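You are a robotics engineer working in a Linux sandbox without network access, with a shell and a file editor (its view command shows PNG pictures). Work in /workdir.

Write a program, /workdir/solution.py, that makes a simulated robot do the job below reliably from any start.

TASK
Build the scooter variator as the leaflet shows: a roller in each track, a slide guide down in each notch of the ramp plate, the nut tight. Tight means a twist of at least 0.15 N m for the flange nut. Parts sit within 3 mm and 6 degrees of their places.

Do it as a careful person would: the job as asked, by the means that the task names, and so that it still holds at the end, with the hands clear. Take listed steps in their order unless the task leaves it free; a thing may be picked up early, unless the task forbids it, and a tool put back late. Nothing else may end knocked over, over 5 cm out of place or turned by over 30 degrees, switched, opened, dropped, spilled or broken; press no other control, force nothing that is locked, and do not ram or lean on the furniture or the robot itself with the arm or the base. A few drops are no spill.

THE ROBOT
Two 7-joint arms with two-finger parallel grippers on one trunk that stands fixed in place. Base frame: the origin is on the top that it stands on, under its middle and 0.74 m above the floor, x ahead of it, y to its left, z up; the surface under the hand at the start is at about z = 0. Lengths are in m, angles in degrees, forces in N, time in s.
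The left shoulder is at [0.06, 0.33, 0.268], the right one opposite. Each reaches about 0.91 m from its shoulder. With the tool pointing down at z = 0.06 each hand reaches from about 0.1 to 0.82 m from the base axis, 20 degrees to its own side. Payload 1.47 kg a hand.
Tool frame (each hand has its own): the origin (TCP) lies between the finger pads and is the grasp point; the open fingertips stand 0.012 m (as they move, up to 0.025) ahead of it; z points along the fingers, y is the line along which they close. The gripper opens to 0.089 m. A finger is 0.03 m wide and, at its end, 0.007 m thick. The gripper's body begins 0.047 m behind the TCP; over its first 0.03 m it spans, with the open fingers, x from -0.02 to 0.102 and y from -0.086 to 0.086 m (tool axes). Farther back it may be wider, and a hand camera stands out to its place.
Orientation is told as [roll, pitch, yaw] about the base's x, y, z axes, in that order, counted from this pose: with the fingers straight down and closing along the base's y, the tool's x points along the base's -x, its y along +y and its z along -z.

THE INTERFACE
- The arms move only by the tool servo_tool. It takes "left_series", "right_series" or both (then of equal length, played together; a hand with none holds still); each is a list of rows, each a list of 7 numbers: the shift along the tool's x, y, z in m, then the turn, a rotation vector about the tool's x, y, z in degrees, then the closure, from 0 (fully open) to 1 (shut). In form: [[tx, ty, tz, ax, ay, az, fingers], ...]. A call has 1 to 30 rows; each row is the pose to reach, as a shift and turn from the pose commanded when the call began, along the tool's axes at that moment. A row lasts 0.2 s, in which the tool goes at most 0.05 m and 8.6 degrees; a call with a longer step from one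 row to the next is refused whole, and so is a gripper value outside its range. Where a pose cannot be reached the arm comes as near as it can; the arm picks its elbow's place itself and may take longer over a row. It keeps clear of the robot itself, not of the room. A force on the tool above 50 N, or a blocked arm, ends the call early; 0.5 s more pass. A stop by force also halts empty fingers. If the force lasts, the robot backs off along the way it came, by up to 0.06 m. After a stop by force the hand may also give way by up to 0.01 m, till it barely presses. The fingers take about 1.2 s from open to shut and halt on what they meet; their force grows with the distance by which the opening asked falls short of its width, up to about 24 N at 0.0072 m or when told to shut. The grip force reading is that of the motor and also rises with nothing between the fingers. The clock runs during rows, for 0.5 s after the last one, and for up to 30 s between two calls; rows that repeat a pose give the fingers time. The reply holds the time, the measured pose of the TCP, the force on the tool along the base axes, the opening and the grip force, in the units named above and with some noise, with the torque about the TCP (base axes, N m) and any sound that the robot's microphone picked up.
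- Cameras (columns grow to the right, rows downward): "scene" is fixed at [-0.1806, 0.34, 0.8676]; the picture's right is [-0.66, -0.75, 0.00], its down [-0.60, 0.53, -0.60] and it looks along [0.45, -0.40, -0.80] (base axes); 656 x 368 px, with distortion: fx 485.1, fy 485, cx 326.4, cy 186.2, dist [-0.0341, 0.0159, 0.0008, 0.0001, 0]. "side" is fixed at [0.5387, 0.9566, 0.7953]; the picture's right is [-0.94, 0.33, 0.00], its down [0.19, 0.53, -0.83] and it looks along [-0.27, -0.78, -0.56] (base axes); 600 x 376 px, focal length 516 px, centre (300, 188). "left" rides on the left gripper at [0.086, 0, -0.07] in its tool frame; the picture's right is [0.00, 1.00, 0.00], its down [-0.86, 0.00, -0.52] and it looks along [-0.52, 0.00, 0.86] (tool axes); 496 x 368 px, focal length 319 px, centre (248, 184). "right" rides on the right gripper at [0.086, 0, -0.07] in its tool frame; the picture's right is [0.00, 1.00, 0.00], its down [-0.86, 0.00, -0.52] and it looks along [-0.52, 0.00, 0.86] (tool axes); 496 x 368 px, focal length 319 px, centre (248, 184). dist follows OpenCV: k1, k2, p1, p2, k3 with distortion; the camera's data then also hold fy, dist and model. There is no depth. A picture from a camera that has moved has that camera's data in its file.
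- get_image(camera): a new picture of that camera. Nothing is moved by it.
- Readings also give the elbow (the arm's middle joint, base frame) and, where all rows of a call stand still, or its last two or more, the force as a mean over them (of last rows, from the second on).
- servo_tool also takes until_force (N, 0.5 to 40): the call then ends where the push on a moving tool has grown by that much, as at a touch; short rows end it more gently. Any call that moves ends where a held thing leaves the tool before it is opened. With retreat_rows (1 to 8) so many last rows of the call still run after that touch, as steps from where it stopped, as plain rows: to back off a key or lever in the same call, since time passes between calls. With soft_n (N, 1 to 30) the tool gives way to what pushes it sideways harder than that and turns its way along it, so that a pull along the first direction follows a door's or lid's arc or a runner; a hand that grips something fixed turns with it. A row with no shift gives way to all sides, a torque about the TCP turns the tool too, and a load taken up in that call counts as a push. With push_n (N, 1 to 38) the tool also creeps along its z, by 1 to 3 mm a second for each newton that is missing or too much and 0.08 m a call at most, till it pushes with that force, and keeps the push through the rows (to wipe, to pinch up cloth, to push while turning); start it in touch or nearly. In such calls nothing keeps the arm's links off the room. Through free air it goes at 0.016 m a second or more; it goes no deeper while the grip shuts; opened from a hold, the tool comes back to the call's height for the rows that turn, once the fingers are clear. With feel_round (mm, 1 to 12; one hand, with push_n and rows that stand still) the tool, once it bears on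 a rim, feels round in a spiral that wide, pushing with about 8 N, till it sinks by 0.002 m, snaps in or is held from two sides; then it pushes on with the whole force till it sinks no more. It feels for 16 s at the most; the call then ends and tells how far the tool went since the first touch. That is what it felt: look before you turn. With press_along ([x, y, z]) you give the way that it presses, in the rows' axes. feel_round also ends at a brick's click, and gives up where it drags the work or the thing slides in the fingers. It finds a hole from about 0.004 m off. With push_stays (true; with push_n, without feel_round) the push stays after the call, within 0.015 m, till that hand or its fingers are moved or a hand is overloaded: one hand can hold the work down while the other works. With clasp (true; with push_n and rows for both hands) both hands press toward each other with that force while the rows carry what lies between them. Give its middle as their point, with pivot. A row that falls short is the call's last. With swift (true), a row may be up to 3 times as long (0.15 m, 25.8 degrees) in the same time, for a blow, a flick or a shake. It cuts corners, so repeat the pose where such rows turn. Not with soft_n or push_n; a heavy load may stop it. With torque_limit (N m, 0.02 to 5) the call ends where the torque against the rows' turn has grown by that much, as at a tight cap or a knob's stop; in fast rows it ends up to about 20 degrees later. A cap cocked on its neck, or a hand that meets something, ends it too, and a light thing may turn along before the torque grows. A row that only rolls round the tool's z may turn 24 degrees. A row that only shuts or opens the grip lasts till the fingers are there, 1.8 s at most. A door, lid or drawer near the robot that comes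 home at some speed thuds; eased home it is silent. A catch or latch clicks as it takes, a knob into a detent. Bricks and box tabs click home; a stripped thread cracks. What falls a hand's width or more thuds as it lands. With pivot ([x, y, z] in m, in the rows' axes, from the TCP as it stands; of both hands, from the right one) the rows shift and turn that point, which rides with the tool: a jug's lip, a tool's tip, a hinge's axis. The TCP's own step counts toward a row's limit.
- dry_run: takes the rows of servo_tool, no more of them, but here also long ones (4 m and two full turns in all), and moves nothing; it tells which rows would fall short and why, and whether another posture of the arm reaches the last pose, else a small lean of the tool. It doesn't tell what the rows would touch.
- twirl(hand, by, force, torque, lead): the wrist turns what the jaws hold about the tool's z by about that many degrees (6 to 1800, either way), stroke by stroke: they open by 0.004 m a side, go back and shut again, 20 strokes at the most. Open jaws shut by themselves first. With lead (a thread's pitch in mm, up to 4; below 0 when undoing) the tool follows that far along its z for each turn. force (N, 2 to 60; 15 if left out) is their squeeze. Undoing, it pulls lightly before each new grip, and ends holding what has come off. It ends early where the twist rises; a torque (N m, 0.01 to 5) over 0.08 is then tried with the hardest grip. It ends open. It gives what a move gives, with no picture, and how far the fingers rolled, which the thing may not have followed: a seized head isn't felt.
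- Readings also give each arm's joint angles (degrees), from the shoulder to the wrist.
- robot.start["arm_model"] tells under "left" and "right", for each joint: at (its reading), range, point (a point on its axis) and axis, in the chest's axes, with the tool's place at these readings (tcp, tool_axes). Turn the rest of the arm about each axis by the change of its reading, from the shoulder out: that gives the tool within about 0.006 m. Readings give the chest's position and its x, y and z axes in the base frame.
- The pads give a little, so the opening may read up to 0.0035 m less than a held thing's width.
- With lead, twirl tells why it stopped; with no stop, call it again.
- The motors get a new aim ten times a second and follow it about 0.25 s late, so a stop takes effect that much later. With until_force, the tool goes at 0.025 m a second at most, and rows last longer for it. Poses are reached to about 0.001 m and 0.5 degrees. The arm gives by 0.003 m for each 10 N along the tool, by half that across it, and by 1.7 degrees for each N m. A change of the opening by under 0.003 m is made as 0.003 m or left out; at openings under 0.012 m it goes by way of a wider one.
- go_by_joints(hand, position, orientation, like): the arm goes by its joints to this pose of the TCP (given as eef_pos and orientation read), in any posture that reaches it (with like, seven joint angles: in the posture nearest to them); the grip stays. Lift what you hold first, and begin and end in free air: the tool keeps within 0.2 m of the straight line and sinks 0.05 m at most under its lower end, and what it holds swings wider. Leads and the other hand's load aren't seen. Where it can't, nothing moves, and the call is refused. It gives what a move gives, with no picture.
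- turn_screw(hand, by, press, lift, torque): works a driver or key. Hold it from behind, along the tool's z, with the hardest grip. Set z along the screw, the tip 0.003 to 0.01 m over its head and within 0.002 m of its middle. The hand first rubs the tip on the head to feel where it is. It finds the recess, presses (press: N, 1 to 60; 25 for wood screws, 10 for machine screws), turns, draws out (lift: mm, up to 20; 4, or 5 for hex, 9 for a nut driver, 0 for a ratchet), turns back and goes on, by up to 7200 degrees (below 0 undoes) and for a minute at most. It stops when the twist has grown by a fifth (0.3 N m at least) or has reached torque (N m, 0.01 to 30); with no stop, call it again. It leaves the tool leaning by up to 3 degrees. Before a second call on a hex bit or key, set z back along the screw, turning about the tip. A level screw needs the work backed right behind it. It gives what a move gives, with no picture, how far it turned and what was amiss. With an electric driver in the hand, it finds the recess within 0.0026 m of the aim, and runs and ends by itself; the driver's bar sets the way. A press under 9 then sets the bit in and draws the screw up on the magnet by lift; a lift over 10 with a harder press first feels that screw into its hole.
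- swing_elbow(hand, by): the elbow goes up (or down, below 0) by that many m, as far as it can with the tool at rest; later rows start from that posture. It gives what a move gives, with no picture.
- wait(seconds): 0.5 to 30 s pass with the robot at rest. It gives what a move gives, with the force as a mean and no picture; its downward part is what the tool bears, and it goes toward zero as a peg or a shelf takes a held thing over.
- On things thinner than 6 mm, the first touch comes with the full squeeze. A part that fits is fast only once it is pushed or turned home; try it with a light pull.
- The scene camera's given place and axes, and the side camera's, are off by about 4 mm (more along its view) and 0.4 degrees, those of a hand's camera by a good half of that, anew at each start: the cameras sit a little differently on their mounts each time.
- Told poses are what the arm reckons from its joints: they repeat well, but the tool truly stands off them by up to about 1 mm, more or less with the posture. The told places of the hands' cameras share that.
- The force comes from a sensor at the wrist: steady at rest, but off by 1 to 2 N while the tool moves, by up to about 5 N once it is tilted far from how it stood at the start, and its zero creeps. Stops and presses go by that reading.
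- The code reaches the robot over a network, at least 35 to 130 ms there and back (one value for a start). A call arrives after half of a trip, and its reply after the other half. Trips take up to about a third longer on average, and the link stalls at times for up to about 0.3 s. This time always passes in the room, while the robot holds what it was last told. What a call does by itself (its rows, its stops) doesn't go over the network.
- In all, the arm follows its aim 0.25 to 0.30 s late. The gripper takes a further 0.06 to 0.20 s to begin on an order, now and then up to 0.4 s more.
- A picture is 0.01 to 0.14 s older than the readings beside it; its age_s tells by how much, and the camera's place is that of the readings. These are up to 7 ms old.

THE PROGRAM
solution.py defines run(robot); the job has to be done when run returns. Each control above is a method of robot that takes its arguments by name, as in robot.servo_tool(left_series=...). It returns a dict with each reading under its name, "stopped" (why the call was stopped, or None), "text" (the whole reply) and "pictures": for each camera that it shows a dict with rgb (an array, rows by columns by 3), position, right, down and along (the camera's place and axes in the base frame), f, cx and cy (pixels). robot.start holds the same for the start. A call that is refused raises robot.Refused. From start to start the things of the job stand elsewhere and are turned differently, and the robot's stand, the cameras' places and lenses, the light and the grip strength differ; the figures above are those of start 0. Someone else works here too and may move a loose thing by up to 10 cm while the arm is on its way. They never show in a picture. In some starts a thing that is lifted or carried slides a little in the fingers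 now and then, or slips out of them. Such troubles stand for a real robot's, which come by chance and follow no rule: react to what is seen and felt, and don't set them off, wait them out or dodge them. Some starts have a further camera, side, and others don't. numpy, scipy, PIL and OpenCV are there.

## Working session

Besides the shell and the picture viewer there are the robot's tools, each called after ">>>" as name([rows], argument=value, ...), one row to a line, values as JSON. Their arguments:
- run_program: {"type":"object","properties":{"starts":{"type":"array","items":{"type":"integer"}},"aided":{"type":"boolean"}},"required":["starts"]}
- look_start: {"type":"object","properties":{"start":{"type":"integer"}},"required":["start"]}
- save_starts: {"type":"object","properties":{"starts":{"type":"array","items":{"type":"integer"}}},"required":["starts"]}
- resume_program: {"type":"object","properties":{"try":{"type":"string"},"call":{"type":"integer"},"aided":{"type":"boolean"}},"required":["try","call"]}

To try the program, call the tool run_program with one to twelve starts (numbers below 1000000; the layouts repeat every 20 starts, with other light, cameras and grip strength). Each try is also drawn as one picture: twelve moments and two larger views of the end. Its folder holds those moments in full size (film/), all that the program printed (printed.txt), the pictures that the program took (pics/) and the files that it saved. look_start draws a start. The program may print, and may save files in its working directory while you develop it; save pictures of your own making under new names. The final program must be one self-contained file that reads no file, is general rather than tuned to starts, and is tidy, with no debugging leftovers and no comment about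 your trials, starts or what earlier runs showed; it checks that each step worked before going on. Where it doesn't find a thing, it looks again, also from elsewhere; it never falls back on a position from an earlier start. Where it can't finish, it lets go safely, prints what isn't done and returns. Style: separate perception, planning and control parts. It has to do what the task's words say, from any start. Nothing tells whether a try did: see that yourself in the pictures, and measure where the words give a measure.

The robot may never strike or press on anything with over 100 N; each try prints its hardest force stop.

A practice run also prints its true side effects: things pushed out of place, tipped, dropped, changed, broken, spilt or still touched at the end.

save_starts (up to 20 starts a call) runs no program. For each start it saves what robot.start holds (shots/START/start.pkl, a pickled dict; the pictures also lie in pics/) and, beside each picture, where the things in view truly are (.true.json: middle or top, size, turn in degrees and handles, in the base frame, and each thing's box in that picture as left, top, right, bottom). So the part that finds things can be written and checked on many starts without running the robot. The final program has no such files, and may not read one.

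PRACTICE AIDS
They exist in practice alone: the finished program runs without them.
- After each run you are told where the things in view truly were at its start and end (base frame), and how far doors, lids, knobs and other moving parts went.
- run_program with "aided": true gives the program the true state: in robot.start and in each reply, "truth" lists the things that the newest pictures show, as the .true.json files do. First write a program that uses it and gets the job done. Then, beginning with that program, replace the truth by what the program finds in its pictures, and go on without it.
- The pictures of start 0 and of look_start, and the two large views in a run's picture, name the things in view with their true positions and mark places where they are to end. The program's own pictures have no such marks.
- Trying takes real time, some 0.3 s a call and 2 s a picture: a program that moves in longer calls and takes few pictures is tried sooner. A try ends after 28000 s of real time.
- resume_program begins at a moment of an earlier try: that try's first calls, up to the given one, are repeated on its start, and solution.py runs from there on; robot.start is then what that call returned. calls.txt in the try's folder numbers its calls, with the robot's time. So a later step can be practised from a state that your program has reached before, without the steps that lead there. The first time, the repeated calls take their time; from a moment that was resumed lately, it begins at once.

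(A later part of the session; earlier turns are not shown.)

```bash
cd /workdir && cat dev/src/3_fit* dev/src/4_find*
```

```text
# ======================================================================================
# Perception
# ======================================================================================

def colour_masks(rgb):
    """Masks of the colours that tell the things apart, judged against the green of the table."""
    red, light, blue = cv2.split(np.log(cv2.GaussianBlur(rgb.astype(np.float32), None, 0.7) + 4))
    red, blue = red - light, blue - light
    greenness = -np.maximum(red, blue) * (light > 3.5)
    table = greenness >= 0.5 * np.percentile(greenness, 98)
    red, blue = red - np.median(red[table]), blue - np.median(blue[table])
    green = np.hypot(red, blue) < 0.13
    lighting = ndimage.median_filter(np.where(green, light, np.median(light[table]))[4::8, 4::8], 11)
    light = light - cv2.resize(lighting, light.shape[::-1])
    grey = (abs(red - 0.29) < 0.11) & (abs(blue - 0.13) < 0.1)
    return {"table": green & (light > -0.4), "grey": grey, "dark": grey | green & (light < -0.4) | (light < -0.9),
            "blue": blue > 0.4, "brass": blue < -0.3, "warm": red - blue > 0.4, "red": (red > 0.55) & (blue > 0.05),
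            "wood": (abs(red - 0.53) < 0.12) & (abs(blue + 0.15) < 0.17), "glare": light > 0.55,
            "cream": (abs(red - 0.31) < 0.12) & (blue > -0.3) & ((blue < 0.03) | (blue < 0.22) & (light > 0.6))}


def gradient_products(rgb):
    """Products of the relative colour gradients, at twice the picture's size."""
    image = cv2.resize(rgb.astype(np.float32), None, fx=2, fy=2, interpolation=cv2.INTER_CUBIC)
    image = cv2.GaussianBlur(image, None, 1.0)
    level = cv2.GaussianBlur(image.mean(2), None, 6.0)[..., None] + 25.0
    gx, gy = (cv2.Sobel(image, cv2.CV_32F, *order) / (4 * level) for order in ((1, 0), (0, 1)))
    return np.dstack([(gx * gx).mean(2), (gx * gy).mean(2), (gy * gy).mean(2)])


class View:
    """A picture with its camera, and the things known to stand in the way."""

    def __init__(self, picture, mount=None, blocks=()):
        self.rgb = np.ascontiguousarray(picture["rgb"])
        self.focal, self.centre = picture["f"], np.array([picture["cx"], picture["cy"]]) - 0.5
        if picture.get("dist") is not None:
            lens = np.array([[self.focal, 0, self.centre[0]], [0, picture["fy"], self.centre[1]], [0, 0, 1]])
            plain = lens.copy()
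            plain[1, 1] = self.focal
            self.rgb = cv2.undistort(self.rgb, lens, np.array(picture["dist"], float), None, plain)
        axes = np.array([picture["right"], picture["down"], picture["along"]], float).T
        self.told = Pose(np.array(picture["position"], float), Rotation.from_matrix(axes).as_matrix())
        self.camera = self.told @ mount if mount else self.told
        self.blocks = list(blocks)
        self.size = np.array(self.rgb.shape[1::-1])
        self.colours, self.gradients = colour_masks(self.rgb), gradient_products(self.rgb)

    def behind(self, things):
        """The same view, with these things (shape, pose) in the way too."""
        view = copy.copy(self)
        view.blocks = self.blocks + list(things)
        return view

    def project(self, points):
        local = self.camera.inward(points)
        return self.focal * local[..., :2] / np.maximum(local[..., 2:], 1e-3) + self.centre

    def rays(self, pixels):
        local = np.concatenate([(pixels - self.centre) / self.focal, np.ones_like(pixels[..., :1])], -1)
        return local / np.linalg.norm(local, axis=-1, keepdims=True) @ self.camera.R.T

    def shows(self, pixels, border=3):
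        return ((pixels > border) & (pixels < self.size - 1 - border)).all(-1)

    def depth(self, rays, things):
        depth = np.full(len(rays), np.inf)
        for shape, pose in things:
            depth = np.minimum(depth, shape.cast(pose.inward(self.camera.p), rays @ pose.R))
        return depth

    def sees(self, points, things=()):
        sight = points - self.camera.p
        distance = np.linalg.norm(sight, axis=1)
        free = self.depth(sight / distance[:, None], self.blocks + list(things)) > distance - 0.0004
        return free & self.shows(self.project(points))

    def cover(self, things):
        """Mask of the pixels that the things cover."""
        mask = np.zeros(self.size[::-1], np.uint8)
        for shape, pose in things:
            for bottom, top, _, _, outlines in shape.prisms:
                low, high = ([(16 * self.project(pose.outward(np.c_[o, np.full(len(o), z)]))).astype(np.int32)
                              for o in outlines] for z in (bottom, top))
                walls = [np.stack([a, np.roll(a, 1, 0), np.roll(b, 1, 0), b], 1) for a, b in zip(low, high)]
                for polygons in [low, high] + [[wall] for wall in np.vstack(walls)]:
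                    cv2.fillPoly(mask, polygons, 1, shift=4)
        return mask > 0

    def contrast(self, pixels, normals):
        """Relative change of colour per pixel across edges with these normals; pixels is (n, m, 2)."""
        xx, xy, yy = cv2.remap(self.gradients, (2 * pixels + 0.5).astype(np.float32), None, cv2.INTER_LINEAR).T
        nx, ny = normals.T
        across = np.maximum(xx * nx * nx + 2 * xy * nx * ny + yy * ny * ny, 0)
        return (across ** 1.5 / (xx + yy + 1e-9)).T

    def edges(self, shape, pose):
        """The shape's edge points that are in sight, their pixels and their normals in the picture."""
        points, tangents = shape.edges(pose.inward(self.camera.p))
        points, tangents = pose.outward(points), tangents @ pose.R.T
        seen = self.sees(points, [(shape, pose)])
        points, pixels = points[seen], self.project(points[seen])
        along = self.project(points + 1e-4 * tangents[seen]) - pixels
        along /= np.linalg.norm(along, axis=1, keepdims=True) + 1e-12
        return points, pixels, along[:, ::-1] * [1, -1]


def clarity(contrast):
    """How surely there is an edge, from 0 to 1."""
    return contrast ** 2 / (contrast ** 2 + 0.04 ** 2)


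def freedoms(shifts=(), turns=()):
    """Twists for refine: each vector is one way to move, as long as the doubt about it."""
    return np.array([np.r_[v, 0, 0, 0] for v in shifts] + [np.r_[0, 0, 0, np.radians(v)] for v in turns])


ON_TABLE = freedoms(0.01 * np.eye(3)[:2], [20 * UP])
ANYHOW = freedoms(0.003 * np.eye(3), 15 * np.eye(3))
MOUNT_DOUBT = np.r_[[0.003] * 3, [np.radians(0.3)] * 3]


def sweep(views, shape, pose, reach, axes=np.eye(3)[:2]):
    """Tries all shifts of pose along two axes, up to reach.  Returns the best pose and its score."""
    pixel = min(np.linalg.norm(pose.p - view.camera.p) / view.focal for view in views)
    steps = np.linspace(-reach, reach, 2 * int(np.ceil(reach / (1.2 * pixel))) + 1)
    shifts = np.array(list(itertools.product(steps, steps))) @ axes
    total, count = np.zeros(len(shifts)), 12
    for view in views:
        points, pixels, normals = (a[::1 + len(a) // 150] for a in view.edges(shape, pose))
        if len(points):
            slopes = (view.project(points[:, None] + 0.001 * axes) - pixels[:, None]) / 0.001
            total += clarity(view.contrast(pixels[:, None] + shifts @ axes.T @ slopes, normals)).sum(0)
            count += len(points)
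    return Pose(pose.p + shifts[total.argmax()], pose.R), total.max() / count


def edge_offsets(view, pixels, normals, span):
    """Distance to the clearest edge near each pixel along its normal, and how clear that edge is."""
    steps = np.arange(-span - 0.5, span + 0.51, 0.5)
    profile = view.contrast(pixels[:, None] + steps[:, None] * normals[:, None], normals)
    left, middle, right = profile[:, :-2], profile[:, 1:-1], profile[:, 2:]
    merit = ((middle >= left) & (middle > right)) * np.sqrt(middle) * np.exp(-0.5 * (steps[1:-1] / span) ** 2)
    best = np.arange(len(pixels)), merit.argmax(1)
    bend = np.minimum(left[best] - 2 * middle[best] + right[best], -1e-9)
    offsets = steps[1:-1][best[1]] + np.clip(0.25 * (left[best] - right[best]) / bend, -0.25, 0.25)
    return offsets, clarity(middle[best]) * (merit[best] > 0)


def refine(views, shape, pose, twists, spans=(3, 2, 1.5, 1), mount=None):
    """Moves pose along the twists till the shape's edges lie on those in the views.

    With mount, the camera's seat on the hand is fitted too.  Returns pose, score and mount.
    """
    total, score = np.zeros(len(twists) + (6 if mount else 0)), 0.0
    for span in spans:
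        rows, offsets, weights = [], [], []
        for view in views:
            points, pixels, normals = view.edges(shape, pose)
            if len(points) < 12:
                continue
            local, slope = view.camera.inward(points), (pixels - view.centre) / view.focal
            gain = view.focal / local[:, 2:] * np.c_[normals, -(normals * slope).sum(1)]
            world = gain @ view.camera.R.T
            row = np.c_[world, np.cross(points - pose.p, world)] @ twists.T
            rows.append(np.c_[row, -np.c_[gain, np.cross(local, gain)] * MOUNT_DOUBT] if mount else row)
            offset, weight = edge_offsets(view, pixels, normals, span)
            offsets.append(offset)
            weights.append(weight)
        if not rows:
            return pose, 0.0, mount
        rows, offsets, weights = np.vstack(rows), np.concatenate(offsets), np.concatenate(weights)
        step = np.zeros_like(total)
        for tolerance in np.geomspace(span, 0.4, 6):
            weighted = rows.T * (weights / (1 + ((offsets - rows @ step) / tolerance) ** 2))
            step = np.linalg.solve(weighted @ rows + np.eye(len(step)), weighted @ offsets - total)
        total += step
        score = float(np.mean(weights * np.exp(-0.5 * ((offsets - rows @ step) / 0.7) ** 2)))
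        pose = pose.moved(step[:len(twists)] @ twists)
        if mount:
            mount = mount @ Pose.level(0, 0, 0).moved(step[-6:] * MOUNT_DOUBT)
            for view in views:
                view.camera = view.told @ mount
    return pose, score, mount


class Overhead:
    """What a set of views shows, as maps from above."""

    def __init__(self, views, x_range, y_range, step=0.002):
        self.views, self.step = views, step
        self.unhidden = [~view.cover(view.blocks) for view in views]
        self.xs, self.ys = np.arange(*x_range, step), np.arange(*y_range, step)

    def share(self, colour, z):
        """For each cell at height z, the share of the views that show this colour there."""
        total = 0.0
        for view, unhidden in zip(self.views, self.unhidden):
            layers = np.dstack([view.colours[colour] & unhidden, unhidden]).astype(np.float32)
            total += cv2.remap(layers, view.project(self.cells(z)).astype(np.float32), None, cv2.INTER_LINEAR)
        return total[..., 0] / np.maximum(total[..., 1], 1)

    def room(self, obstacles):
        """For each cell of the table, the distance to the nearest of the obstacles."""
        return np.array([distances(obstacles, row) for row in self.cells(0.0)])

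    def cells(self, z):
        return np.stack(np.meshgrid(self.xs, self.ys, [z], indexing="ij"), -1)[:, :, 0]

    def points(self, cells):
        return np.c_[self.xs[cells[:, 0]], self.ys[cells[:, 1]]]

    def patches(self, colour, radius, z):
        """(score, middle) of round patches of the colour that stand alone."""
        size = int(2 * radius / self.step)
        reach = np.hypot(*np.mgrid[-size:size + 1, -size:size + 1]) * self.step / radius
        inside, around = reach <= 1, (reach > 1.4) & (reach <= 2)
        response = cv2.filter2D(self.share(colour, z), -1, inside / inside.sum() - around / around.sum())
        peaks = np.argwhere((response > 0.15) & (response == ndimage.maximum_filter(response, 2 * size + 1)))
        return [(float(response[i, j]), np.array([self.xs[i], self.ys[j], z])) for i, j in peaks]


def largest(mask):
    labels, _ = ndimage.label(mask)
    return mask & (labels == np.bincount(labels[mask], minlength=1).argmax())


@dataclass(eq=False)
class Part:
    kind: Kind
    pose: Pose
    score: float = 1.0

    @property
    def points(self):
        return self.pose.outward(self.kind.shape.points)

    @property
    def up(self):
        """The direction that is to point up in its seat."""
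        if self.kind is ROLLER:
            return unit(UP - self.pose.R[:, 2] * self.pose.R[2, 2] + 1e-6 * self.pose.R[:, 0])
        return max((self.pose.R @ up for up in self.kind.ups), key=itemgetter(2))

    @property
    def lean(self):
        return angle_between(self.up, UP)

    def blocks(self):
        """Obstacles that cover it."""
        for bottom, top, corners, *_ in self.kind.shape.prisms:
            points = self.pose.outward(np.vstack([np.c_[corners, np.full(len(corners), z)] for z in (bottom, top)]))
            sides = ring(1.0, 12, azimuth(max(self.pose.R.T, key=lambda axis: np.hypot(*axis[:2]))))
            yield bounded(np.c_[sides, np.zeros(12), (points[:, :2] @ sides.T).max(0)], points[:, 2].max())


def likeness(views, kind, pose):
    """How well the kind's colour fills its outline at this pose, and no more than that."""
    inside, around = [[0.0]], [[0.0]]
    for view in views:
        distance = np.linalg.norm(pose.p - view.camera.p)
        steps = np.linspace(-1.4, 1.4, 25) * kind.shape.radius * view.focal / distance
        pixels = view.project(pose.p) + np.array(list(itertools.product(steps, steps)))
        rays = view.rays(pixels)
        depth = view.depth(rays, [(kind.shape, pose)])
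        covered = np.isfinite(depth)
        near, wider = (ndimage.binary_dilation(covered.reshape(25, 25), iterations=n).ravel() for n in (1, 3))
        seen = view.shows(pixels) & (view.depth(rays, view.blocks) > np.minimum(depth, distance))
        for chosen, samples in ((covered, inside), (wider & ~near, around)):
            columns, rows = pixels[chosen & seen].round().astype(int).T
            coloured = view.colours[kind.colour][rows, columns]
            samples.append(coloured[coloured | ~view.colours["glare"][rows, columns]])
    return float(np.concatenate(inside).mean() - np.concatenate(around).mean())


def opacity(views, kind, pose):
    """How surely the known edges are gone that a part at this pose would hide."""
    shown = [[0.5]]
    for view in views:
        for block_shape, block_pose in view.blocks:
            points, pixels, normals = view.edges(block_shape, block_pose)
            hidden = ~view.sees(points, [(kind.shape, pose)])
            if hidden.any():
                shown.append(clarity(view.contrast(pixels[hidden, None], normals[hidden]))[:, 0])
    return float(1 - np.concatenate(shown).mean() / 0.75)


def fitted(views, kind, pose, twists, floor=None):
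    """The part that fits best near the pose, scored by its edges, its face and how it rests on the floor."""
    pose, score, _ = refine(views, kind.shape, pose, twists)
    blends_in = kind is SLEEVE and floor is not None and floor > 0.03  # its colour is that of the pulley
    score *= np.sqrt(np.clip((opacity if blends_in else likeness)(views, kind, pose), 0.1, 1))
    if floor is not None:
        score /= 1 + (max(abs(pose.p[2] - kind.underside(pose.R) - floor) - 0.003, 0) / 0.02) ** 2
    return Part(kind, pose, float(score))


def triangulate(views, shape, pose, reach):
    """Seeks the shape in each view alone.  Returns the pose where the lines of sight meet, and a score."""
    matrix, vector, scores = 0.02 * np.outer(UP, UP), 0.02 * pose.p[2] * UP, []
    for view in views:
        found, score = sweep([view], shape, pose, reach)
        sight = unit(found.p - view.camera.p)
        across = score * (np.eye(3) - np.outer(sight, sight))
        matrix, vector = matrix + across, vector + across @ found.p
        scores.append(score)
    return Pose(np.linalg.solve(matrix + 1e-6 * np.eye(3), vector + 1e-6 * pose.p), pose.R), np.mean(scores)


def locate(views, kind, point, floor, reach=0.01, step=15):
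    """The loose part near the point, lying in whatever way matches the views best."""
    views = [view for view in views if view.sees(point[None] + UP * 0.01).any()] or views[-1:]
    twists = ON_TABLE if len(views) == 1 else np.vstack([ON_TABLE, freedoms([0.002 * UP], 4 * np.eye(3)[:2])])
    options = []
    for axes, period in kind.rests:
        middle = np.r_[point[:2], floor + kind.underside(axes)]
        options += [triangulate(views, kind.shape, Pose(middle, turn(yaw) @ axes), reach)
                    for yaw in np.arange(0, period or 1, min(step, 0.2 / kind.shape.radius))]
    likeliest = sorted(options, key=second)[-8:]
    return max((fitted(views, kind, pose, twists, floor) for pose, _ in likeliest), key=by_score)


def leaning_round(pose, lean, count):
    """The pose, leant by this angle toward so many sides."""
    return [pose.moved(np.r_[0, 0, 0, np.radians(lean) * side, 0]) for side in ring(1.0, count)]


def locate_leaning(views, level, floor):
    """A part that leans on something, from the pose in which it would lie level; it takes two or more views."""
    kind = level.kind
    poses = leaning_round(level.pose, 12, 8) + leaning_round(level.pose, 24, 12) + leaning_round(level.pose, 38, 12)
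    for axes, period in kind.rests:
        for yaw in range(0, period or 1, 30):
            poses += leaning_round(Pose(level.pose.p, turn(yaw) @ axes), 25, 6)
    poses = [pose.at_height(floor + kind.underside(pose.R)) for pose in poses]
    for reach, spread in ((0.01, 9), (0.003, 0)):
        options = sorted((triangulate(views, kind.shape, pose, reach) for pose in poses), key=second)[-8:]
        poses = [pose for pose, _ in options]
        poses += [leant for pose in poses for leant in leaning_round(pose, spread, 6) if spread]
    parts = sorted((fitted(views, kind, pose, ANYHOW, floor) for pose in poses), key=by_score)
    return max((fitted(views, kind, part.pose, ANYHOW, floor) for part in parts[-3:]), key=by_score)


def identify(views, kind, point, floor):
    """The part near the point in close views: lying level, unless it clearly leans."""
    level = locate(views, kind, point, floor)
    if len(views) < 2 or level.score > 0.4:
        return level
    leaning = locate_leaning(views, level, floor)
    return leaning if leaning.score > 1.15 * level.score else level


def settle(view, part, floor):
    """A part that stands about right is taken to stand level, and is placed by this view alone."""
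    pose = part.pose
    if part.lean < (8 if part.kind is not PLATE else 2):
        pose = Pose(pose.p, swing(part.up, UP) @ pose.R)
        resting = floor + part.kind.underside(pose.R)
        pose = pose.at_height(resting if abs(pose.p[2] - resting) < 0.003 else pose.p[2])
    return fitted([view], part.kind, pose, ON_TABLE, floor)


def calibrate(views, pulley):
    """From views all round the pulley: its pose, the fit's score and the camera's true seat on the hand."""
    anywhere = freedoms(0.01 * np.eye(3), [UP])
    seen = [refine([view], PULLEY, sweep([view], PULLEY, pulley, 0.016)[0], anywhere, (4, 3, 2, 1.5))[0].p
            for view in views]
    pulley = Pose(np.mean(seen, 0) * [1, 1, 0], pulley.R)
    mount = Pose(np.median([(pulley.p - p) @ view.told.R for p, view in zip(seen, views)], 0), np.eye(3))
    for view in views:
        view.camera = view.told @ mount
    return refine(views, PULLEY, pulley, ON_TABLE, (4, 3, 2, 1.5, 1, 1), mount)


def refit_held(view, held, tool, lifted):
    """The held part as the hand's camera sees it.

    While it stands, only its place between the pads is in doubt; once lifted, how far it has slid down.
    """
    (x, y, z), shape = tool.R.T, held.kind.shape
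    way, reach = (UP, 0.008) if lifted else (x, 0.004)
    aside, twists = 0.0003 / reach * y, freedoms([0.003 * way, 0.0001 * x, 0.00005 * y], [0.1 * z])
    if held.kind is PLATE:  # large enough to show all of its pose
        aside = 0.5 * x if lifted else aside
        twists = freedoms([0.003 * way, 0.002 * x, 0.0001 * y], [5 * z, 2 * y * lifted])
    pose, score, _ = refine([view], shape, sweep([view], shape, tool @ held.pose, reach, np.array([way, aside]))[0], twists)
    return Part(held.kind, tool.inverse() @ pose, score)


def refit_seated(views, kind, seat):
    """The part that shows at or near this place."""
    starts = [Pose(seat.p, turn(yaw) @ seat.R) for yaw in ((0, 15, 30, 45) if kind is NUT else (0,))]
    twists = freedoms(np.diag([0.001, 0.001, 0.0005]), np.diag([1, 1, 3]))
    return max((fitted(views, kind, sweep(views, kind.shape, pose, 0.002)[0], twists) for pose in starts), key=by_score)


def nut_on_shaft(views, seat):
    """The nut, if it shows anywhere on the shaft's thread; or None."""
    nut = max((refit_seated(views, NUT, seat.raised(rise)) for rise in (0, 0.0025, 0.005, 0.007)), key=by_score)
    return nut if nut.score > 0.25 and flat_distance(nut.pose.p, seat.p) < 0.002 and nut.lean < 8 else None


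def bronze_share(views, seat):
    """How much of the bush's bronze shows where the sleeve's upper end belongs."""
    end = seat.outward(np.c_[ring(0.0098), np.full(32, 0.0207)])
    shown = [[1.0]]
    for view in views:
        columns, rows = view.project(end[view.sees(end)]).round().astype(int).T
        shown.append(view.colours["warm"][rows, columns])
    return np.concatenate(shown).mean()


def is_seated(views, kind, seat):
    """Whether the views show a part of this kind sitting well in this place."""
    part = refit_seated(views, kind, seat)
    shows = bronze_share(views, seat) < 0.3 and part.score > 0.1 if kind is SLEEVE else part.score > 0.27
    askew = kind is PLATE and abs(wrap(part.pose.yaw - seat.yaw)) > 1.5
    return shows and not askew and part.lean < 5 and np.linalg.norm(part.pose.p - seat.p) < 0.0025
```

```bash
cd /workdir && cat dev/src/5_bench* dev/src/7_arm*
```

```text
def find_pulley(views):
    """The pulley's pose, by its red base; which side of the base is which stays open."""
    above = Overhead(views, (0.1, 0.65), (-0.5, 0.5))
    red = cv2.blur(np.minimum(3 * above.share("red", 0.008), 1), (74, 74))
    x, y = above.points(np.array([np.unravel_index(red.argmax(), red.shape)]))[0]
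    pose = max((sweep(views, BASE, Pose.level(x, y, 0, yaw), 0.012) for yaw in range(-45, 45, 3)), key=second)[0]
    return max((refine(views, PULLEY, pose @ Pose.level(0, 0, 0, yaw), ON_TABLE)[:2] for yaw in (0, 90)), key=second)


def face_ribs(views, pulley):
    """Of the pulley's pose and the one turned half round, that whose ribs show in the views."""
    poses = [pulley @ Pose.level(0, 0, 0, yaw) for yaw in (0, 180)]
    return max(poses, key=lambda pose: refine(views, RIB_SET, pose, freedoms([0.0002 * UP]), (1,))[1])


class Bench:
    """What is known of the table: the pulley, the loose parts, the built-in ones and what is in the way."""

    MAST = [post(np.zeros(2), 0.055, 0.08), block(rectangle(-0.09, 0.075, -0.027, 0.028), 0.108),
            block(rectangle(-0.2, 0.015, -0.02, 0.02), 1.0)]

    PULLEY_PARTS = [(rectangle(-0.074, 0.074, -0.074, 0.074), 0.010), (ring(0.063, 16), 0.031),
                    (ring(0.052, 16), 0.044), (ring(0.007, 8), 0.077),
                    *((rim, 0.056) for rim in repeated(rectangle(0.0505, 0.054, -0.0095, 0.0095), range(0, 360, 20))),
                    *((rib, 0.059) for rib in repeated(rectangle(0.043, 0.051, -0.0013, 0.0013), RIBS))]

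    def __init__(self, feet):
        self.feet = feet
        self.fixed, self.board, self.pulley = list(self.MAST), None, None
        self.loose, self.built = [], {}  # parts; poses in the pulley's frame by (kind, index of the seat)
        self.doubted = []                # parts that no close look has borne out
        self.started_nut = None          # the nut, if it is on the shaft but not known to be tight

    def obstacles(self):
        found = self.fixed + [post(foot, 0.07, 0.025) for foot in self.feet]
        found += [b for part in self.loose for b in part.blocks()]
        if self.board is not None:
            found.append(block(self.board, 0.010))
        if self.pulley:
            found += [block(placed(outline, self.pulley), top) for outline, top in self.PULLEY_PARTS]
            found += [b for (kind, _), pose in self.built.items() for b in Part(kind, self.pulley @ pose).blocks()]
        return found

    def assembly(self, pulley):
        """The pulley and what is built into it, as shapes with poses."""
        return [(PULLEY, pulley)] + [(kind.shape, pulley @ pose) for (kind, _), pose in self.built.items()]

    def open_seats(self, kind):
        return [i for i in range(len(kind.seats)) if (kind, i) not in self.built]

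    def next_kind(self):
        return next((kind for kind in KINDS if self.open_seats(kind)), None)

    def in_pulley(self, point):
        return flat_distance(point, self.pulley.p) < 0.056 and point[2] > 0.035

    def floor(self, kind, point):
        """Height of what a part at this point rests on."""
        if self.in_pulley(point):
            return 0.059 if kind is PLATE else 0.053 if (PLATE, 0) in self.built else 0.044
        if self.board is not None and gap([block(self.board, 1.0)], point * [1, 1, 0], 0.0) < 0:
            return 0.006 if kind is ROLLER else 0.009
        return 0.008 * (np.abs(self.pulley.inward(point)[:2]).max() < 0.074)

    def map_walls(self, views):
        """Notes the walls and the leaflets.  Returns the map from above, and where it shows the bare table."""
        above = Overhead(views, (0.0, 0.9), (-0.8, 0.8), 0.004)
        bare = largest(ndimage.binary_opening(above.share("table", 0.0) > 0.2, np.ones((3, 3))))
        self.fixed = self.MAST + self._walls(above, bare)
        return above, bare

    def map_table(self, views):
        """Notes the walls, the board, the loose parts and whatever else stands about."""
        views = [view.behind(self.assembly(self.pulley)) for view in views]
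        above, bare = self.map_walls(views)
        wood = (above.share("wood", 0.009) > 0.3) & (above.room(self.fixed) > 0)
        wood = largest(ndimage.binary_opening(wood, np.ones((2, 2))))
        self.board = None
        if wood.sum() * above.step ** 2 > 0.004:
            self.board = hull(cv2.boxPoints(cv2.minAreaRect(above.points(np.argwhere(wood)).astype(np.float32))))
        self.loose, closer = [], Overhead(views, (-0.02, 0.76), (-0.7, 0.7))
        for kind in (PLATE, ROLLER, NUT, SLEEVE, GUIDE):
            if self.open_seats(kind):
                self.loose += self._search_table(closer, kind)[:len(self.open_seats(kind))]
        labels, count = ndimage.label(~bare & (above.room(self.obstacles()) > 0.02) & (above.xs > 0.15)[:, None])
        for cells in (np.argwhere(labels == i + 1) for i in range(count)):
            if len(cells) * above.step ** 2 > 0.001:
                self.fixed.append(block(hull(above.points(cells)), 0.08))

    def _search_table(self, above, kind):
        """Parts of this kind on the table that aren't known yet, the likeliest first."""
        found = []
        taken = [post(self.pulley.p, 0.053, 1.0)] + [post(foot, 0.065, 1.0) for foot in self.feet]
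        taken += [b for part in self.loose for b in part.blocks()]
        taken += [post(part.pose.p, 0.015, 1.0) for part in self.doubted if part.kind is kind]
        patches = [patch for radius, z in kind.patches for patch in above.patches(kind.colour, radius, z)]
        for strength, point in sorted(patches, key=first, reverse=True):
            if len(found) >= len(kind.seats) + (4 if any(part.score > 0.45 for part, _ in found) else 20):
                break
            if gap(taken, point * [1, 1, 0], 0.002) > 0 and gap(self.fixed, point, 0.002) > 0:
                floor = self.floor(kind, point * [1, 1, 0])
                part = locate(above.views, kind, point, floor, 0.005, 30)
                part.pose = part.pose.at_height(floor + kind.underside(part.pose.R))
                found.append((part, strength * part.score))
                taken.append(post(point, 0.8 * kind.shape.radius + 0.004, 1.0))
        return [part for part, merit in sorted(found, key=second, reverse=True) if merit > 0.04]

    def check_seats(self, views, pulley, kind, indices=None):
        """Notes which seats of this kind are filled, by close views.  Returns whether all that were checked are."""
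        indices = indices or range(len(kind.seats))
        for index in indices:
            self.built.pop((kind, index), None)
            if is_seated([view.behind(self.assembly(pulley)) for view in views], kind, pulley @ kind.seats[index]):
                self.built[kind, index] = kind.seats[index]
        return all((kind, index) in self.built for index in indices)

    def search_pulley(self, views, pulley, kind):
        """Notes a part of this kind that lies astray in the pulley, if the table is short of one."""
        if sum(part.kind is kind and part.score > 0.4 for part in self.loose) >= len(self.open_seats(kind)):
            return
        floor = self.floor(kind, pulley.p + 0.05 * UP)
        seated = [(shape, pose) for shape, pose in self.assembly(pulley) if shape is kind.shape]
        if kind is SLEEVE:
            points = [pulley.p + 0.028 * heading(angle) + 0.05 * UP for angle in range(0, 360, 30)]
        else:
            above = Overhead([view.behind(seated) for view in views], *(pulley.p[:2, None] + [-0.1, 0.1]), 0.001)
            patches = [patch for size, z in kind.patches for patch in above.patches(kind.colour, size, floor + z / 2)]
            points = [point for _, point in sorted(patches, key=first, reverse=True) if self.in_pulley(point)][:4]
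        views = [view.behind(self.assembly(pulley)) for view in views]
        parts = [identify(views, kind, point, floor) for point in points]
        strays = [part for part in parts if all(np.linalg.norm(part.pose.p - pose.p) > 0.008 for _, pose in seated)]
        self.loose += [part for part in sorted(strays, key=by_score)[-1:] if part.score > 0.3]

    def free_spots(self, near):
        """Places on the bare table with room round them, the nearest first."""
        spots = np.array(list(itertools.product(np.arange(0.2, 0.5, 0.025), np.arange(-0.4, 0.41, 0.025), [0.0])))
        room = np.minimum(distances(self.obstacles(), spots), 0.09)
        order = np.argsort(np.linalg.norm(spots - near, axis=1) - 6 * room)
        return spots[order[room[order] > 0.055]]

    @staticmethod
    def _walls(above, bare):
        """The walls round the table, and the leaflets, which lean back from where the bare top ends."""
        xs, ys = above.xs[bare.sum(1) > 10], above.ys[bare.sum(0) > 10]
        found = [bounded([-1, 0, 0, -xs[-1]]), bounded([0, 1, 0, ys[0]]), bounded([0, -1, 0, -ys[-1]])]
        fronts = ndimage.grey_closing(np.where(bare, above.xs[:, None], 0).max(0), 13)
        nx, _, nz = turn(-LEAFLET_SLOPE, "y") @ UP
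        for y in np.arange(ys[0] + 0.02, ys[-1] - 0.02, 0.02):
            front = np.median(fronts[abs(above.ys - y) < 0.027])
            if front < xs[-1] - 0.03:
                found.append(bounded([[nx, 0, nz, nx * front], [0, 0, 1, LEAFLET_TOP],
                                      [0, 1, 0, y + 0.025], [0, -1, 0, 0.025 - y]]))
        return found


# ======================================================================================
# Control
# ======================================================================================

FULL_OPENING = 0.089


class Setback(Exception):
    """A step did not work out, and may be tried again."""


class Arm:
    """One arm with its gripper and its camera."""

    def __init__(self, robot, hand, obstacles):
        self.robot, self.hand, self.reading = robot, hand, robot.start
        self.chain, other = (Chain(robot.start, name) for name in (hand, "left" if hand == "right" else "right"))
        parked = other.cover(other.solve(other.home), hand_balls(FULL_OPENING))
        self.planner = Planner(self.chain, obstacles, parked)
        self.partner, self.mount = None, Pose.level(0, 0, 0)
        self.held = None  # the part between the fingers, with its pose in the tool frame
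        self.aim, self.opening = self.pose, FULL_OPENING
        self.errand, self.shunned = self.pose, []  # where it was last sent, and where that led to a setback
        self.eye = self.pose.inward(np.array(robot.start["pictures"][hand]["position"]))

    def read(self, name):
        return np.array(self.reading[f"{self.hand}_{name}"], float)

    @property
    def pose(self):
        return Pose(self.read("eef_pos"), turn(self.read("orientation"), "xyz") @ DOWN)

    @property
    def joints(self):
        return self.read("joint angles")

    @property
    def width(self):
        return float(self.read("gripper_width"))

    def hand_balls(self):
        return np.vstack([hand_balls(self.width), load_balls(self.held)]) if self.held else hand_balls(self.width)

    def check_hold(self):
        if self.width < 0.005:
            raise Setback(f"the {self.held.kind.name} slipped out of the fingers")

    def look(self, blocks=()):
        picture = self.robot.get_image(camera=self.hand)["pictures"][self.hand]
        return View(picture, self.mount, [(finger_shape(self.width), self.pose), *blocks])

    def travel(self, pose, joints=None):
        """Goes through free air to the pose, by the joints, so that the elbow stays up."""
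        partner = self.partner.chain.cover(self.partner.joints, self.partner.hand_balls())
        planner = Planner(self.chain, self.planner.obstacles, partner)
        if joints is None:
            clear, found = planner.posture([pose], self.hand_balls())
            if clear < -0.005:
                raise Setback(f"the {self.hand} hand has no room at {pose.p.round(2)}")
            joints = found[0]
        for tried in range(5):
            routes = planner.routes(self.joints, joints, self.hand_balls())
            route = next(itertools.islice(routes, tried, None), None)
            if route and all(self._leg(stop, pose if stop is route[-1] else None) for stop in route):
                return
        raise Setback(f"the {self.hand} arm has no free way to {pose.p.round(2)}")

    def _leg(self, joints, pose):
        """One leg of a route; the wrist turns over in short steps."""
        turning = abs(joints[4] - self.joints[4])
        steps = np.linspace(self.joints, joints, 2 + int(turning // 20) * (turning > 60))[1:-1]
        return all(self._go(step) for step in steps) and self._go(joints, pose)

    def _go(self, joints, pose=None, splits=3):
        """Goes to these joint angles, by halves if the robot refuses.  Returns whether it got there."""
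        pose = pose or self.chain.pose(joints)
        try:
            self.reading = self.robot.go_by_joints(
                hand=self.hand, position=pose.p.tolist(), like=joints.tolist(),
                orientation=Rotation.from_matrix(pose.R @ DOWN).as_euler("xyz", degrees=True).tolist())
        except self.robot.Refused:
            halfway = (self.joints + joints) / 2
            return splits > 0 and self._go(halfway, None, splits - 1) and self._go(joints, pose, splits - 1)
        self.aim = self.pose if self.reading["stopped"] else pose
        if self.reading["stopped"]:
            raise Setback(self.reading["stopped"])
        return True

    def _servo(self, steps, **options):
        """Plays rows of (shift, turn) with the fingers as they are set.  Returns why it was stopped, or None."""
        closure = np.clip(1 - self.opening / FULL_OPENING, 0, 1)
        rows = np.c_[steps, np.full(len(steps), closure)].tolist()
        self.reading = self.robot.servo_tool(**{f"{self.hand}_series": rows}, **options)
        return self.reading["stopped"]

    def move(self, pose, step=0.03, until_force=None):
        """Goes straight to the pose, by so much a row.  Returns why it didn't get there, or None."""
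        shift = self.aim.inward(pose.p)
        twist = Rotation.from_matrix(self.aim.R.T @ pose.R).as_rotvec(degrees=True)
        count = int(np.clip(np.ceil(max(np.linalg.norm(shift) / step, np.linalg.norm(twist) / 8)), 1, 29))
        steps = np.outer([*range(1, count + 1), count], np.r_[shift, twist] / count)
        stop = self._servo(steps, **({"until_force": until_force} if until_force else {}))
        if stop:
            done = np.clip(self.aim.inward(self.pose.p) @ shift / max(shift @ shift, 1e-12), 0, 1)
            pose = self.aim @ Pose(shift * done, Rotation.from_rotvec(twist * done, degrees=True).as_matrix())
        astray = np.linalg.norm(pose.p - self.pose.p) > 0.005
        self.aim = self.pose if astray else pose
        return stop or ("the arm falls short" if astray else None)

    def true_up(self, pose):
        """Makes up for what the hand lags sideways behind this pose."""
        for _ in range(2):
            lag = (pose.p - self.pose.p) * [1, 1, 0]
            if np.linalg.norm(lag) > 0.0003:
                self.move(Pose(self.aim.p + lag, self.aim.R))

    def feel_round(self, millimetres):
        """Presses down and feels round in a spiral so wide, till what the hand holds sinks in."""
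        stop = self._servo(np.zeros((2, 6)), push_n=8, feel_round=millimetres)
        self.aim = Pose(self.pose.p - (0.0 if stop else 0.003) * UP, self.aim.R)

    def fingers(self, opening):
        """Sets the opening; 0 grips."""
        if opening != self.opening:
            self.opening = opening
            self._servo(np.zeros((1, 6)))

    def twirl(self, by, torque, lead):
        """Turns what is between the fingers along its thread.  Returns why it stopped early, or None."""
        self.reading = self.robot.twirl(hand=self.hand, by=by, force=15, torque=torque, lead=lead)
        self.aim, self.opening = self.pose, self.width
        return self.reading["stopped"]

    def rise(self, z=0.115):
        if self.aim.p[2] < z - 0.002:
            self.move(self.aim.at_height(z))

    def release(self, wider=0.006):
        self.fingers(min(self.width + wider, FULL_OPENING))
        self.held = None
        self.rise(0.135)

    def let_go(self):
        """Lowers what the hand still holds onto whatever is below it."""
        if self.held:
            self.move(carry_pose(self.aim, self.held, 0.0), until_force=4)
            self.release()

    def park(self):
        if np.linalg.norm(self.aim.p - self.chain.home.p) > 0.01:
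            self.errand = self.chain.home
            self.rise()
            self.travel(self.chain.home)

    def bring(self, pose, joints=None):
        """Takes the other arm out of the way, then this one to the pose."""
        self.errand = pose
        self.partner.park()
        self.rise()
        self.travel(pose, joints)
```

```bash
cd /workdir && cat dev/src/6_plan*
```

```text
# ======================================================================================
# Planning
# ======================================================================================

class Chain:
    """Kinematics of one arm, from the model that the robot tells at the start."""

    def __init__(self, start, hand):
        model, chest = start["arm_model"][hand], np.array(start["chest axes"])
        self.at = np.array(model["at"])
        self.low, self.high = np.array(model["range"]).T
        self.points = np.array(model["point"] + [model["tcp"]]) @ chest + start["chest position"]
        axes = np.array(model["axis"]) @ chest
        self.axes = axes / np.linalg.norm(axes, axis=1, keepdims=True)
        self.tool = Rotation.from_matrix((np.array(model["tool_axes"]) @ chest).T).as_matrix()
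        self.shoulder = self.points[0]
        self.side = np.sign(self.shoulder[1])
        self.home = Pose.tool(0.33, 0.36 * self.side, 0.32, -110 * self.side)  # out of the other arm's way

    def forward(self, joints):
        """For rows of joint angles: the seven joints' points and the TCP, the joints' axes, the tool's axes."""
        joints = np.atleast_2d(joints)
        R = np.tile(np.eye(3), (len(joints), 1, 1))
        points, axes = [np.tile(self.shoulder, (len(joints), 1))], []
        for j in range(7):
            axes.append(R @ self.axes[j])
            R = R @ Rotation.from_rotvec(np.outer(joints[:, j] - self.at[j], self.axes[j]), degrees=True).as_matrix()
            points.append(points[-1] + R @ (self.points[j + 1] - self.points[j]))
        return np.stack(points, 1), np.stack(axes, 1), R @ self.tool

    def pose(self, joints):
        points, _, R = self.forward(joints)
        return Pose(points[0, 7], R[0])

    def solve(self, pose, wrist=0.0):
        """Elbow-up joint angles for a tool pose with joint 5 at the angle wrist, or None."""
        bearing = azimuth(pose.p - self.shoulder) * np.sign(self.axes[0, 2])
        joints = np.array([bearing, -10, 0, 140, wrist, -30 if wrist else 50, 0])
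        free = [0, 1, 2, 3, 5, 6] if pose.R[2, 2] < -0.99 else list(range(7))
        for count in range(40):
            points, axes, R = (a[0] for a in self.forward(joints))
            error = np.r_[pose.p - points[7], 0.2 * Rotation.from_matrix(pose.R @ R.T).as_rotvec()]
            if np.abs(error).max() < 1e-4:
                return joints if self.allows(joints) else None
            if count == 0:
                joints[6] = np.degrees(error[3:] @ axes[6] / 0.2)
                continue
            slopes = np.c_[np.cross(axes, points[7] - points[:7]), 0.2 * axes][free]
            step = np.degrees(np.linalg.solve(slopes @ slopes.T + 1e-4 * np.eye(len(free)), slopes @ error))
            joints[free] += step / max(1, np.abs(step).max() / 15)
            joints[6] = wrap(joints[6])
        return None

    def allows(self, joints):
        return bool(np.all((joints > self.low + 3) & (joints < self.high - 3)))

    def cover(self, joints, balls):
        """Centres (rows, n, 3) and radii of balls that cover the links, then of these balls round the hand."""
        points, _, R = self.forward(joints)
        shoulder, elbow, wrist, tcp = points[:, 0], points[:, 3], points[:, 4], points[:, 7]
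        links = [shoulder + (elbow - shoulder) * t for t in (0.0, 0.35, 0.7)] + [elbow]
        links += [elbow + (wrist - elbow) * t for t in (0.3, 0.6, 1.0)]
        links += [tcp - R[:, :, 2] * z for z in (0.25, 0.18)]
        hand = tcp[:, None] + balls[:, :3] @ R.transpose(0, 2, 1)
        radii = np.r_[0.12, 0.09, 0.09, 0.11, 0.09, 0.09, 0.10, 0.055, 0.05, balls[:, 3]]
        return np.concatenate([np.stack(links, 1), hand], 1), radii


def hand_balls(width):
    """Balls (x, y, z, radius in the tool frame) that cover the hand at this opening, with a margin."""
    tip, y = finger_reach(width), width / 2
    half = [(x, y + 0.0035, tip - z, 0.005) for x in np.linspace(-0.0125, 0.0125, 5) for z in (0.005, 0.013, 0.024)]
    half += [(x, y + 0.008, tip - z, 0.007) for x in (-0.003, 0.003) for z in (0.015, 0.026)]
    half += [(0, y + 0.016, tip - 0.054, 0.024), (0, y + 0.034, tip - 0.078, 0.03), (0, 0.03, -0.105, 0.045)]
    half = np.array(half)
    rest = [(0.086, 0, -0.078, 0.034), (0.055, 0, -0.10, 0.025), (-0.04, 0, -0.135, 0.045), (0, 0, -0.15, 0.05)]
    return np.vstack([half, half * [1, -1, 1, 1], rest])


TABLE = bounded([0, 0, 1, 0])


class Planner:
    """Finds postures and joint routes for one arm that keep clear of the room and of the other arm."""

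    WRISTS = (0.0, 165.0, -165.0)  # the turned-over wrist reaches close to the arm's own foot

    def __init__(self, chain, obstacles, other_arm):
        """obstacles() lists what is in the room; other_arm is the centres and radii of balls that cover it."""
        self.chain, self.obstacles, self.other_arm = chain, obstacles, other_arm
        self.own_column = post(chain.shoulder, 0.058, 0.33)

    def clearance(self, joints, balls):
        """Least distance to anything, over rows of joint angles, with these balls round the hand."""
        centres, radii = self.chain.cover(joints, balls)
        others, other_radii = self.other_arm
        between = np.linalg.norm(centres[:, :, None] - others, axis=-1) - radii[:, None] - other_radii
        return min(gap(self.obstacles() + [TABLE], centres[:, 1:], radii[1:]),
                   gap([self.own_column], centres[:, -len(balls):], balls[:, 3]), float(between.min()))

    def posture(self, poses, balls):
        """(clearance, joint angles at each pose) in the best of the wrist postures that reach them all."""
        best = (-np.inf, None)
        for wrist in self.WRISTS:
            joints = [self.chain.solve(poses[0], wrist)]
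            joints += [self.chain.solve(pose, wrist) for pose in poses[1:] if joints[0] is not None]
            if all(q is not None for q in joints) and np.ptp([q[6] for q in joints]) < 90:
                joints = np.array(joints)
                between = np.vstack([np.linspace(a, b, 5) for a, b in zip(joints, np.vstack([joints[1:], joints[-1:]]))])
                best = max(best, (self.clearance(between, balls), joints), key=first)
                if wrist == 0:
                    break
        return best

    def routes(self, start, goal, balls):
        """Lists of joint angles to go through from start to goal: the clear ones, then one that barely is."""
        wanted = min(0.01, self.clearance(start, balls), self.clearance(goal, balls)) - 0.002
        tight = []
        for stops in self._ways(start, goal):
            path = [start] + stops + [goal]
            samples = np.vstack([np.linspace(a, b, 2 + int(np.max(np.abs(b - a) / [2, 2, 4, 2, 6, 4, 8])))
                                 for a, b in zip(path, path[1:])])
            clear = self.clearance(samples, balls)
            if clear >= wanted:
                yield path[1:]
            elif clear > min(wanted, 0) - 0.005:
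                tight.append((clear, path[1:]))
        yield from map(second, sorted(tight, key=first)[-1:])

    def _ways(self, start, goal):
        yield []
        ends = [(q, min(self.WRISTS, key=lambda wrist: abs(wrist - q[4]))) for q in (start, goal)]
        poses = [self.chain.pose(q) for q in (start, goal)]
        hubs = [[pose.p + UP * rise for pose in poses] for rise in (0.04, 0.1)]
        for z, radius, angle in itertools.product((0.17, 0.28), (0.29, 0.35), (45, 20, 65, 0)):
            hub = self.chain.shoulder * [1, 1, 0] + radius * heading(-self.chain.side * angle) + UP * z
            hubs.append([hub, hub])
        for points in hubs:
            stops = []
            for point, (end, wrist) in zip(points, ends):
                facing = azimuth(point - self.chain.shoulder) + (0 if wrist else 180)
                stops.append(self.chain.solve(Pose.tool(*point, facing), wrist))
                if stops[-1] is not None:
                    stops[-1][6] = end[6]
            if all(q is not None for q in stops):
                yield stops


CARRY_HEIGHT = 0.087  # of the underside of what is carried: over the shaft's end
FINGER_PLAY = 0.006   # on each side of a part, as the fingers come down
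PITCHES = (0, 20, -20, 35, -35, 55)  # by which a hand may lean to get at a part


@dataclass
class Grasp:
    arm: "Arm"
    tool: Pose
    joints: np.ndarray  # at the carrying height over it
    width: float
    play: float
    turning: float = None  # if the part is only to be laid down again: its turn about the closing line

    @property
    def to_build(self):
        return self.turning is None


@dataclass
class Seating:
    index: int          # of the seat
    pose: Pose          # of the part in it
    joints: np.ndarray  # at the carrying height over it


def carry_pose(tool, held, underside=CARRY_HEIGHT):
    """The tool pose straight above or below at which the held part's underside is at that height."""
    return tool.raised(underside - tool.outward(held.points)[:, 2].min())


def in_hand(tool, part):
    return Part(part.kind, tool.inverse() @ part.pose)


def load_balls(held):
    """Balls in the tool frame that cover a held part."""
    points = held.points[::len(held.points) // 30]
    return np.c_[points, np.full(len(points), 0.003)]


def strain(joints):
    """What speaks against a posture as such: a turned-over wrist, or its last joint near an end."""
    return 2.5 * (abs(joints[4]) > 90) + (abs(joints[6]) > 165)


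def effort(arm, joints, clearance=1.0):
    """What speaks against going to a posture: its strain, the way there, little room."""
    return strain(joints) + np.abs(joints - arm.joints).max() / 180 + 400 * max(0.008 - clearance, 0)


def alike(a, b):
    return flat_distance(a.p, b.p) < 0.03 and abs(wrap(a.yaw - b.yaw)) < 25


def handicap(arm, tool, part, hiding):
    """What speaks against a tool pose by a part: a long reach, a hidden part, a setback there."""
    sight = np.linspace(part.pose.p, tool.outward(arm.eye), 30)
    hidden = gap(hiding, sight, 0.004) < 0 < gap(hiding, sight[0], 0)
    return 3 * (flat_distance(arm.chain.shoulder, tool.p) + hidden + sum(alike(tool, pose) for pose in arm.shunned))


def plan_look(arms, part, hiding, yaws):
    """(arm, tool pose, joint angles) to look at the part from above, if possible from none of these yaws; or None."""
    options, z = [], max(part.points[:, 2].max() + 0.07, 0.115)
    for back, pitch in ((0.0, 0), (0.04, 0), (0.04, -25), (0.09, -25)):
        for arm, yaw in itertools.product(arms, range(0, 360, 30)):
            tool = Pose.tool(*(part.pose.p - back * heading(yaw))[:2], z + back / 2, yaw, pitch)
            clear, joints = arm.planner.posture([tool], hand_balls(0.04))
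            if clear > 0.002:
                repeats = sum(abs(wrap(yaw - other)) < 50 for other in yaws)
                cost = effort(arm, joints[0], clear) + handicap(arm, tool, part, hiding) + 2 * repeats + 30 * back
                options.append((cost, arm, tool, joints[0]))
        if options and min(options, key=first)[0] < 4:
            break
    return min(options, key=first)[1:] if options else None


def plan_seat(arm, held, seats):
    """The easiest way to bring the held part to one of the seats, which maps indices to poses; or None."""
    options, kind = [], held.kind
    balls = np.vstack([hand_balls(kind.width), load_balls(held)])
    for (index, seat), yaw in itertools.product(seats.items(), range(0, 360, kind.rests[0][1] or 30)):
        pose = Pose(seat.p, turn(yaw) @ seat.R)
        clear, joints = arm.planner.posture([carry_pose(pose @ held.pose.inverse(), held)], balls)
        if clear > 0:
            cost = effort(arm, joints[0]) + (kind is NUT) * abs(joints[0][6]) / 30
            options.append((cost, Seating(index, pose, joints[0])))
    return min(options, key=first)[1] if options else None


def as_seated(tool, part):
    """The part in the tool frame, with the axes that it has in its seat."""
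    along = part.pose.R[:, 2 if part.kind is ROLLER else 1]
    along, up = (-along if part.kind is ROLLER else along), part.up
    axes = np.array([np.cross(along, up), along, up]).T @ part.kind.rests[0][0]
    return in_hand(tool, Part(part.kind, Pose(part.pose.p, axes)))


def plan_grasp(arms, part, seats, hiding):
    """The easiest grasp from which the part can be put in its seat, or None."""
    kind, options = part.kind, []
    if part.lean > 30:
        return None
    for arm, closing, play in itertools.product(arms, kind.closings, (FINGER_PLAY, FINGER_PLAY / 2)):
        y, z = part.pose.R @ closing, -part.up
        tool = Pose(part.pose.p - z * (kind.grip + finger_reach(kind.width)), np.array([np.cross(y, z), y, z]).T)
        if play == FINGER_PLAY or len(options) < 2:
            above = carry_pose(tool, in_hand(tool, part))
            clear, joints = arm.planner.posture([above, tool], hand_balls(kind.width + 2 * play))
            if clear > -0.001:
                grasp = Grasp(arm, tool, joints[0], kind.width, play)
                cost = effort(arm, joints[0], clear) + handicap(arm, tool.raised(0.03), part, hiding)
                options.append((cost + 2 * (play < FINGER_PLAY) - 8 * is_over(grasp), grasp))
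    least, best = np.inf, None
    for cost, grasp in sorted(options, key=first):
        seating = cost < least and plan_seat(grasp.arm, as_seated(grasp.tool, part), seats[grasp.arm])
        if seating and cost + strain(seating.joints) < least:
            least, best = cost + strain(seating.joints), grasp
    return best


def fingertip_depth(axes, width):
    """How far the lower corner of the fingers reaches below the TCP."""
    return 0.015 * abs(axes[2, 0]) - finger_reach(width) * axes[2, 2]


def over(grasp, part, room):
    """The tool pose straight over the grasp with so much room between the fingertips and the part."""
    return grasp.tool.at_height(part.points[:, 2].max() + room + fingertip_depth(grasp.tool.R, grasp.width))


def is_over(grasp):
    """Whether the hand stands just over this grasp."""
    aim, tool = grasp.arm.aim, grasp.tool
    return flat_distance(tool.p, aim.p) < 0.008 and abs(wrap(tool.yaw - aim.yaw)) < 12 and aim.p[2] - tool.p[2] < 0.05


def pinch(part, axes, turning, play, obstacles, margin):
    """(merit, tool pose, width) of the best place for pads with these axes on a part that is to be turned; or None."""
    points = (part.points - part.pose.p) @ axes
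    x, z = np.mgrid[-0.02:0.021:0.002, -0.016:0.013:0.001].reshape(2, -1)  # where the fingers end
    inside = np.minimum(0.015 - abs(points[:, 0] - x[:, None]), z[:, None] - points[:, 2])
    hold, faces = 1.0, []
    for outward in (points[:, 1], -points[:, 1]):
        faces.append(np.where(inside > -0.001, outward, 0.0).max(1))
        touching = abs(outward - faces[-1][:, None]) < 0.0005
        hold = np.minimum(hold, (np.clip(inside / 0.004, 0, 1) * touching).sum(1) / (touching.sum(1) + 1))
    widths = faces[0] + faces[1]
    after = (axes @ turn(turning, "y"))[2]
    drop = (points @ after).min() - (x * after[0] + z * after[2] - 0.015 * abs(after[0]))
    merit = 10 * np.minimum(hold, 0.4) - 200 * np.maximum(drop, 0) - 30 * abs(x) - 100 * widths
    lowest = part.pose.p[2] + x * axes[2, 0] + z * axes[2, 2] - 0.015 * abs(axes[2, 0])
    good = np.flatnonzero((hold > 0.1) & (lowest > 0.002) & (widths > 0.008) & (widths < 0.07))
    tcps = part.pose.p + np.c_[x, faces[0] - widths / 2, z - finger_reach(np.minimum(widths, 0.07))] @ axes.T
    balls = hand_balls(widths[good].max(initial=0.0) + 2 * play)
    room = distances(obstacles, tcps[good, None] + balls[:, :3] @ axes.T) - balls[:, 3]
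    best = max(good[(room > margin).all(1)], key=merit.item, default=None)
    return None if best is None else (merit[best], Pose(tcps[best], axes), widths[best])


def ways_to_turn(part):
    """(yaw, pitch, turning) of hands that close on the part's faces, and can turn it toward standing right."""
    for closing in ALL_ROUND[::6 if part.kind is GUIDE else 2] + [UP, -UP]:
        y = part.pose.R @ closing
        if abs(y[2]) < 0.3:
            ups = [part.pose.R @ up for up in part.kind.ups if abs(up @ closing) < 0.1]
            least = min((azimuth([up[2], np.cross(up, UP) @ y]) for up in ups), key=abs, default=0.0)
            needed = [least, -least] if abs(least) > 150 else [least] * (abs(least) > 30)
            for turning in {round(np.clip(angle, -most, most)) for angle in needed for most in (90, 78)}:
                yield azimuth(y) - 90, 0.12 * abs(turning) - turning / 2, turning
            yield from itertools.product([azimuth(y) - 90], PITCHES, [0])


def plan_turn(arms, part, obstacles):
    """A grasp to turn the part toward the way it's built in, or at least to move it to more room; or None."""
    nearby = [obstacle for obstacle in obstacles if gap([obstacle], part.pose.p, 0) < 0.12] + [TABLE]
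    roomy = itertools.product(ways_to_turn(part), (FINGER_PLAY, FINGER_PLAY / 2))
    cramped = itertools.product(itertools.product(range(0, 360, 15), PITCHES, [0]), [FINGER_PLAY / 3])
    for ways, margin in ((roomy, 0.0), (cramped, -0.0016)):
        options = []
        for (yaw, pitch, turning), play in ways:
            found = pinch(part, Pose.tool(0, 0, 0, yaw, pitch).R, turning, play, nearby, margin)
            if found:
                merit, tool, width = found
                merit += abs(turning) / 12 + 300 * play - abs(pitch) / 40
                merit -= 3 * sum(alike(tool, pose) for arm in arms for pose in arm.shunned)
                options.append((merit, tool, width, play, turning))
        for _, tool, width, play, turning in sorted(options, key=first, reverse=True):
            poses = [carry_pose(tool, in_hand(tool, part)), tool]
            for arm in sorted(arms, key=lambda arm: abs(flat_distance(arm.chain.shoulder, tool.p) - 0.4)):
                clear, joints = arm.planner.posture(poses, hand_balls(width + 2 * play))
                if clear > margin - 0.001 and any(arm.planner.routes(arm.joints, joints[0], arm.hand_balls())):
                    return Grasp(arm, tool, joints[0], width, play, turning)
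    return None


def plan_set_down(arm, held, axes, spots):
    """(tool pose, joint angles above it) to lay the held part on one of the spots, with the tool leaning like axes."""
    balls = hand_balls(arm.width + 0.01)
    for spot in spots[:40]:
        options = []
        for yaw in range(0, 360, 30):
            R = turn(yaw) @ axes
            tool = carry_pose(Pose(spot - R @ held.pose.p, R), held, 0.0005)
            tool = tool.at_height(max(tool.p[2], fingertip_depth(R, arm.width) + 0.001))
            clear, joints = arm.planner.posture([carry_pose(tool, held), tool], balls)
            if clear > -0.0005:
                options.append((effort(arm, joints[0]), tool, joints[0]))
        if options:
            return min(options, key=first)[1:]
    return None
```

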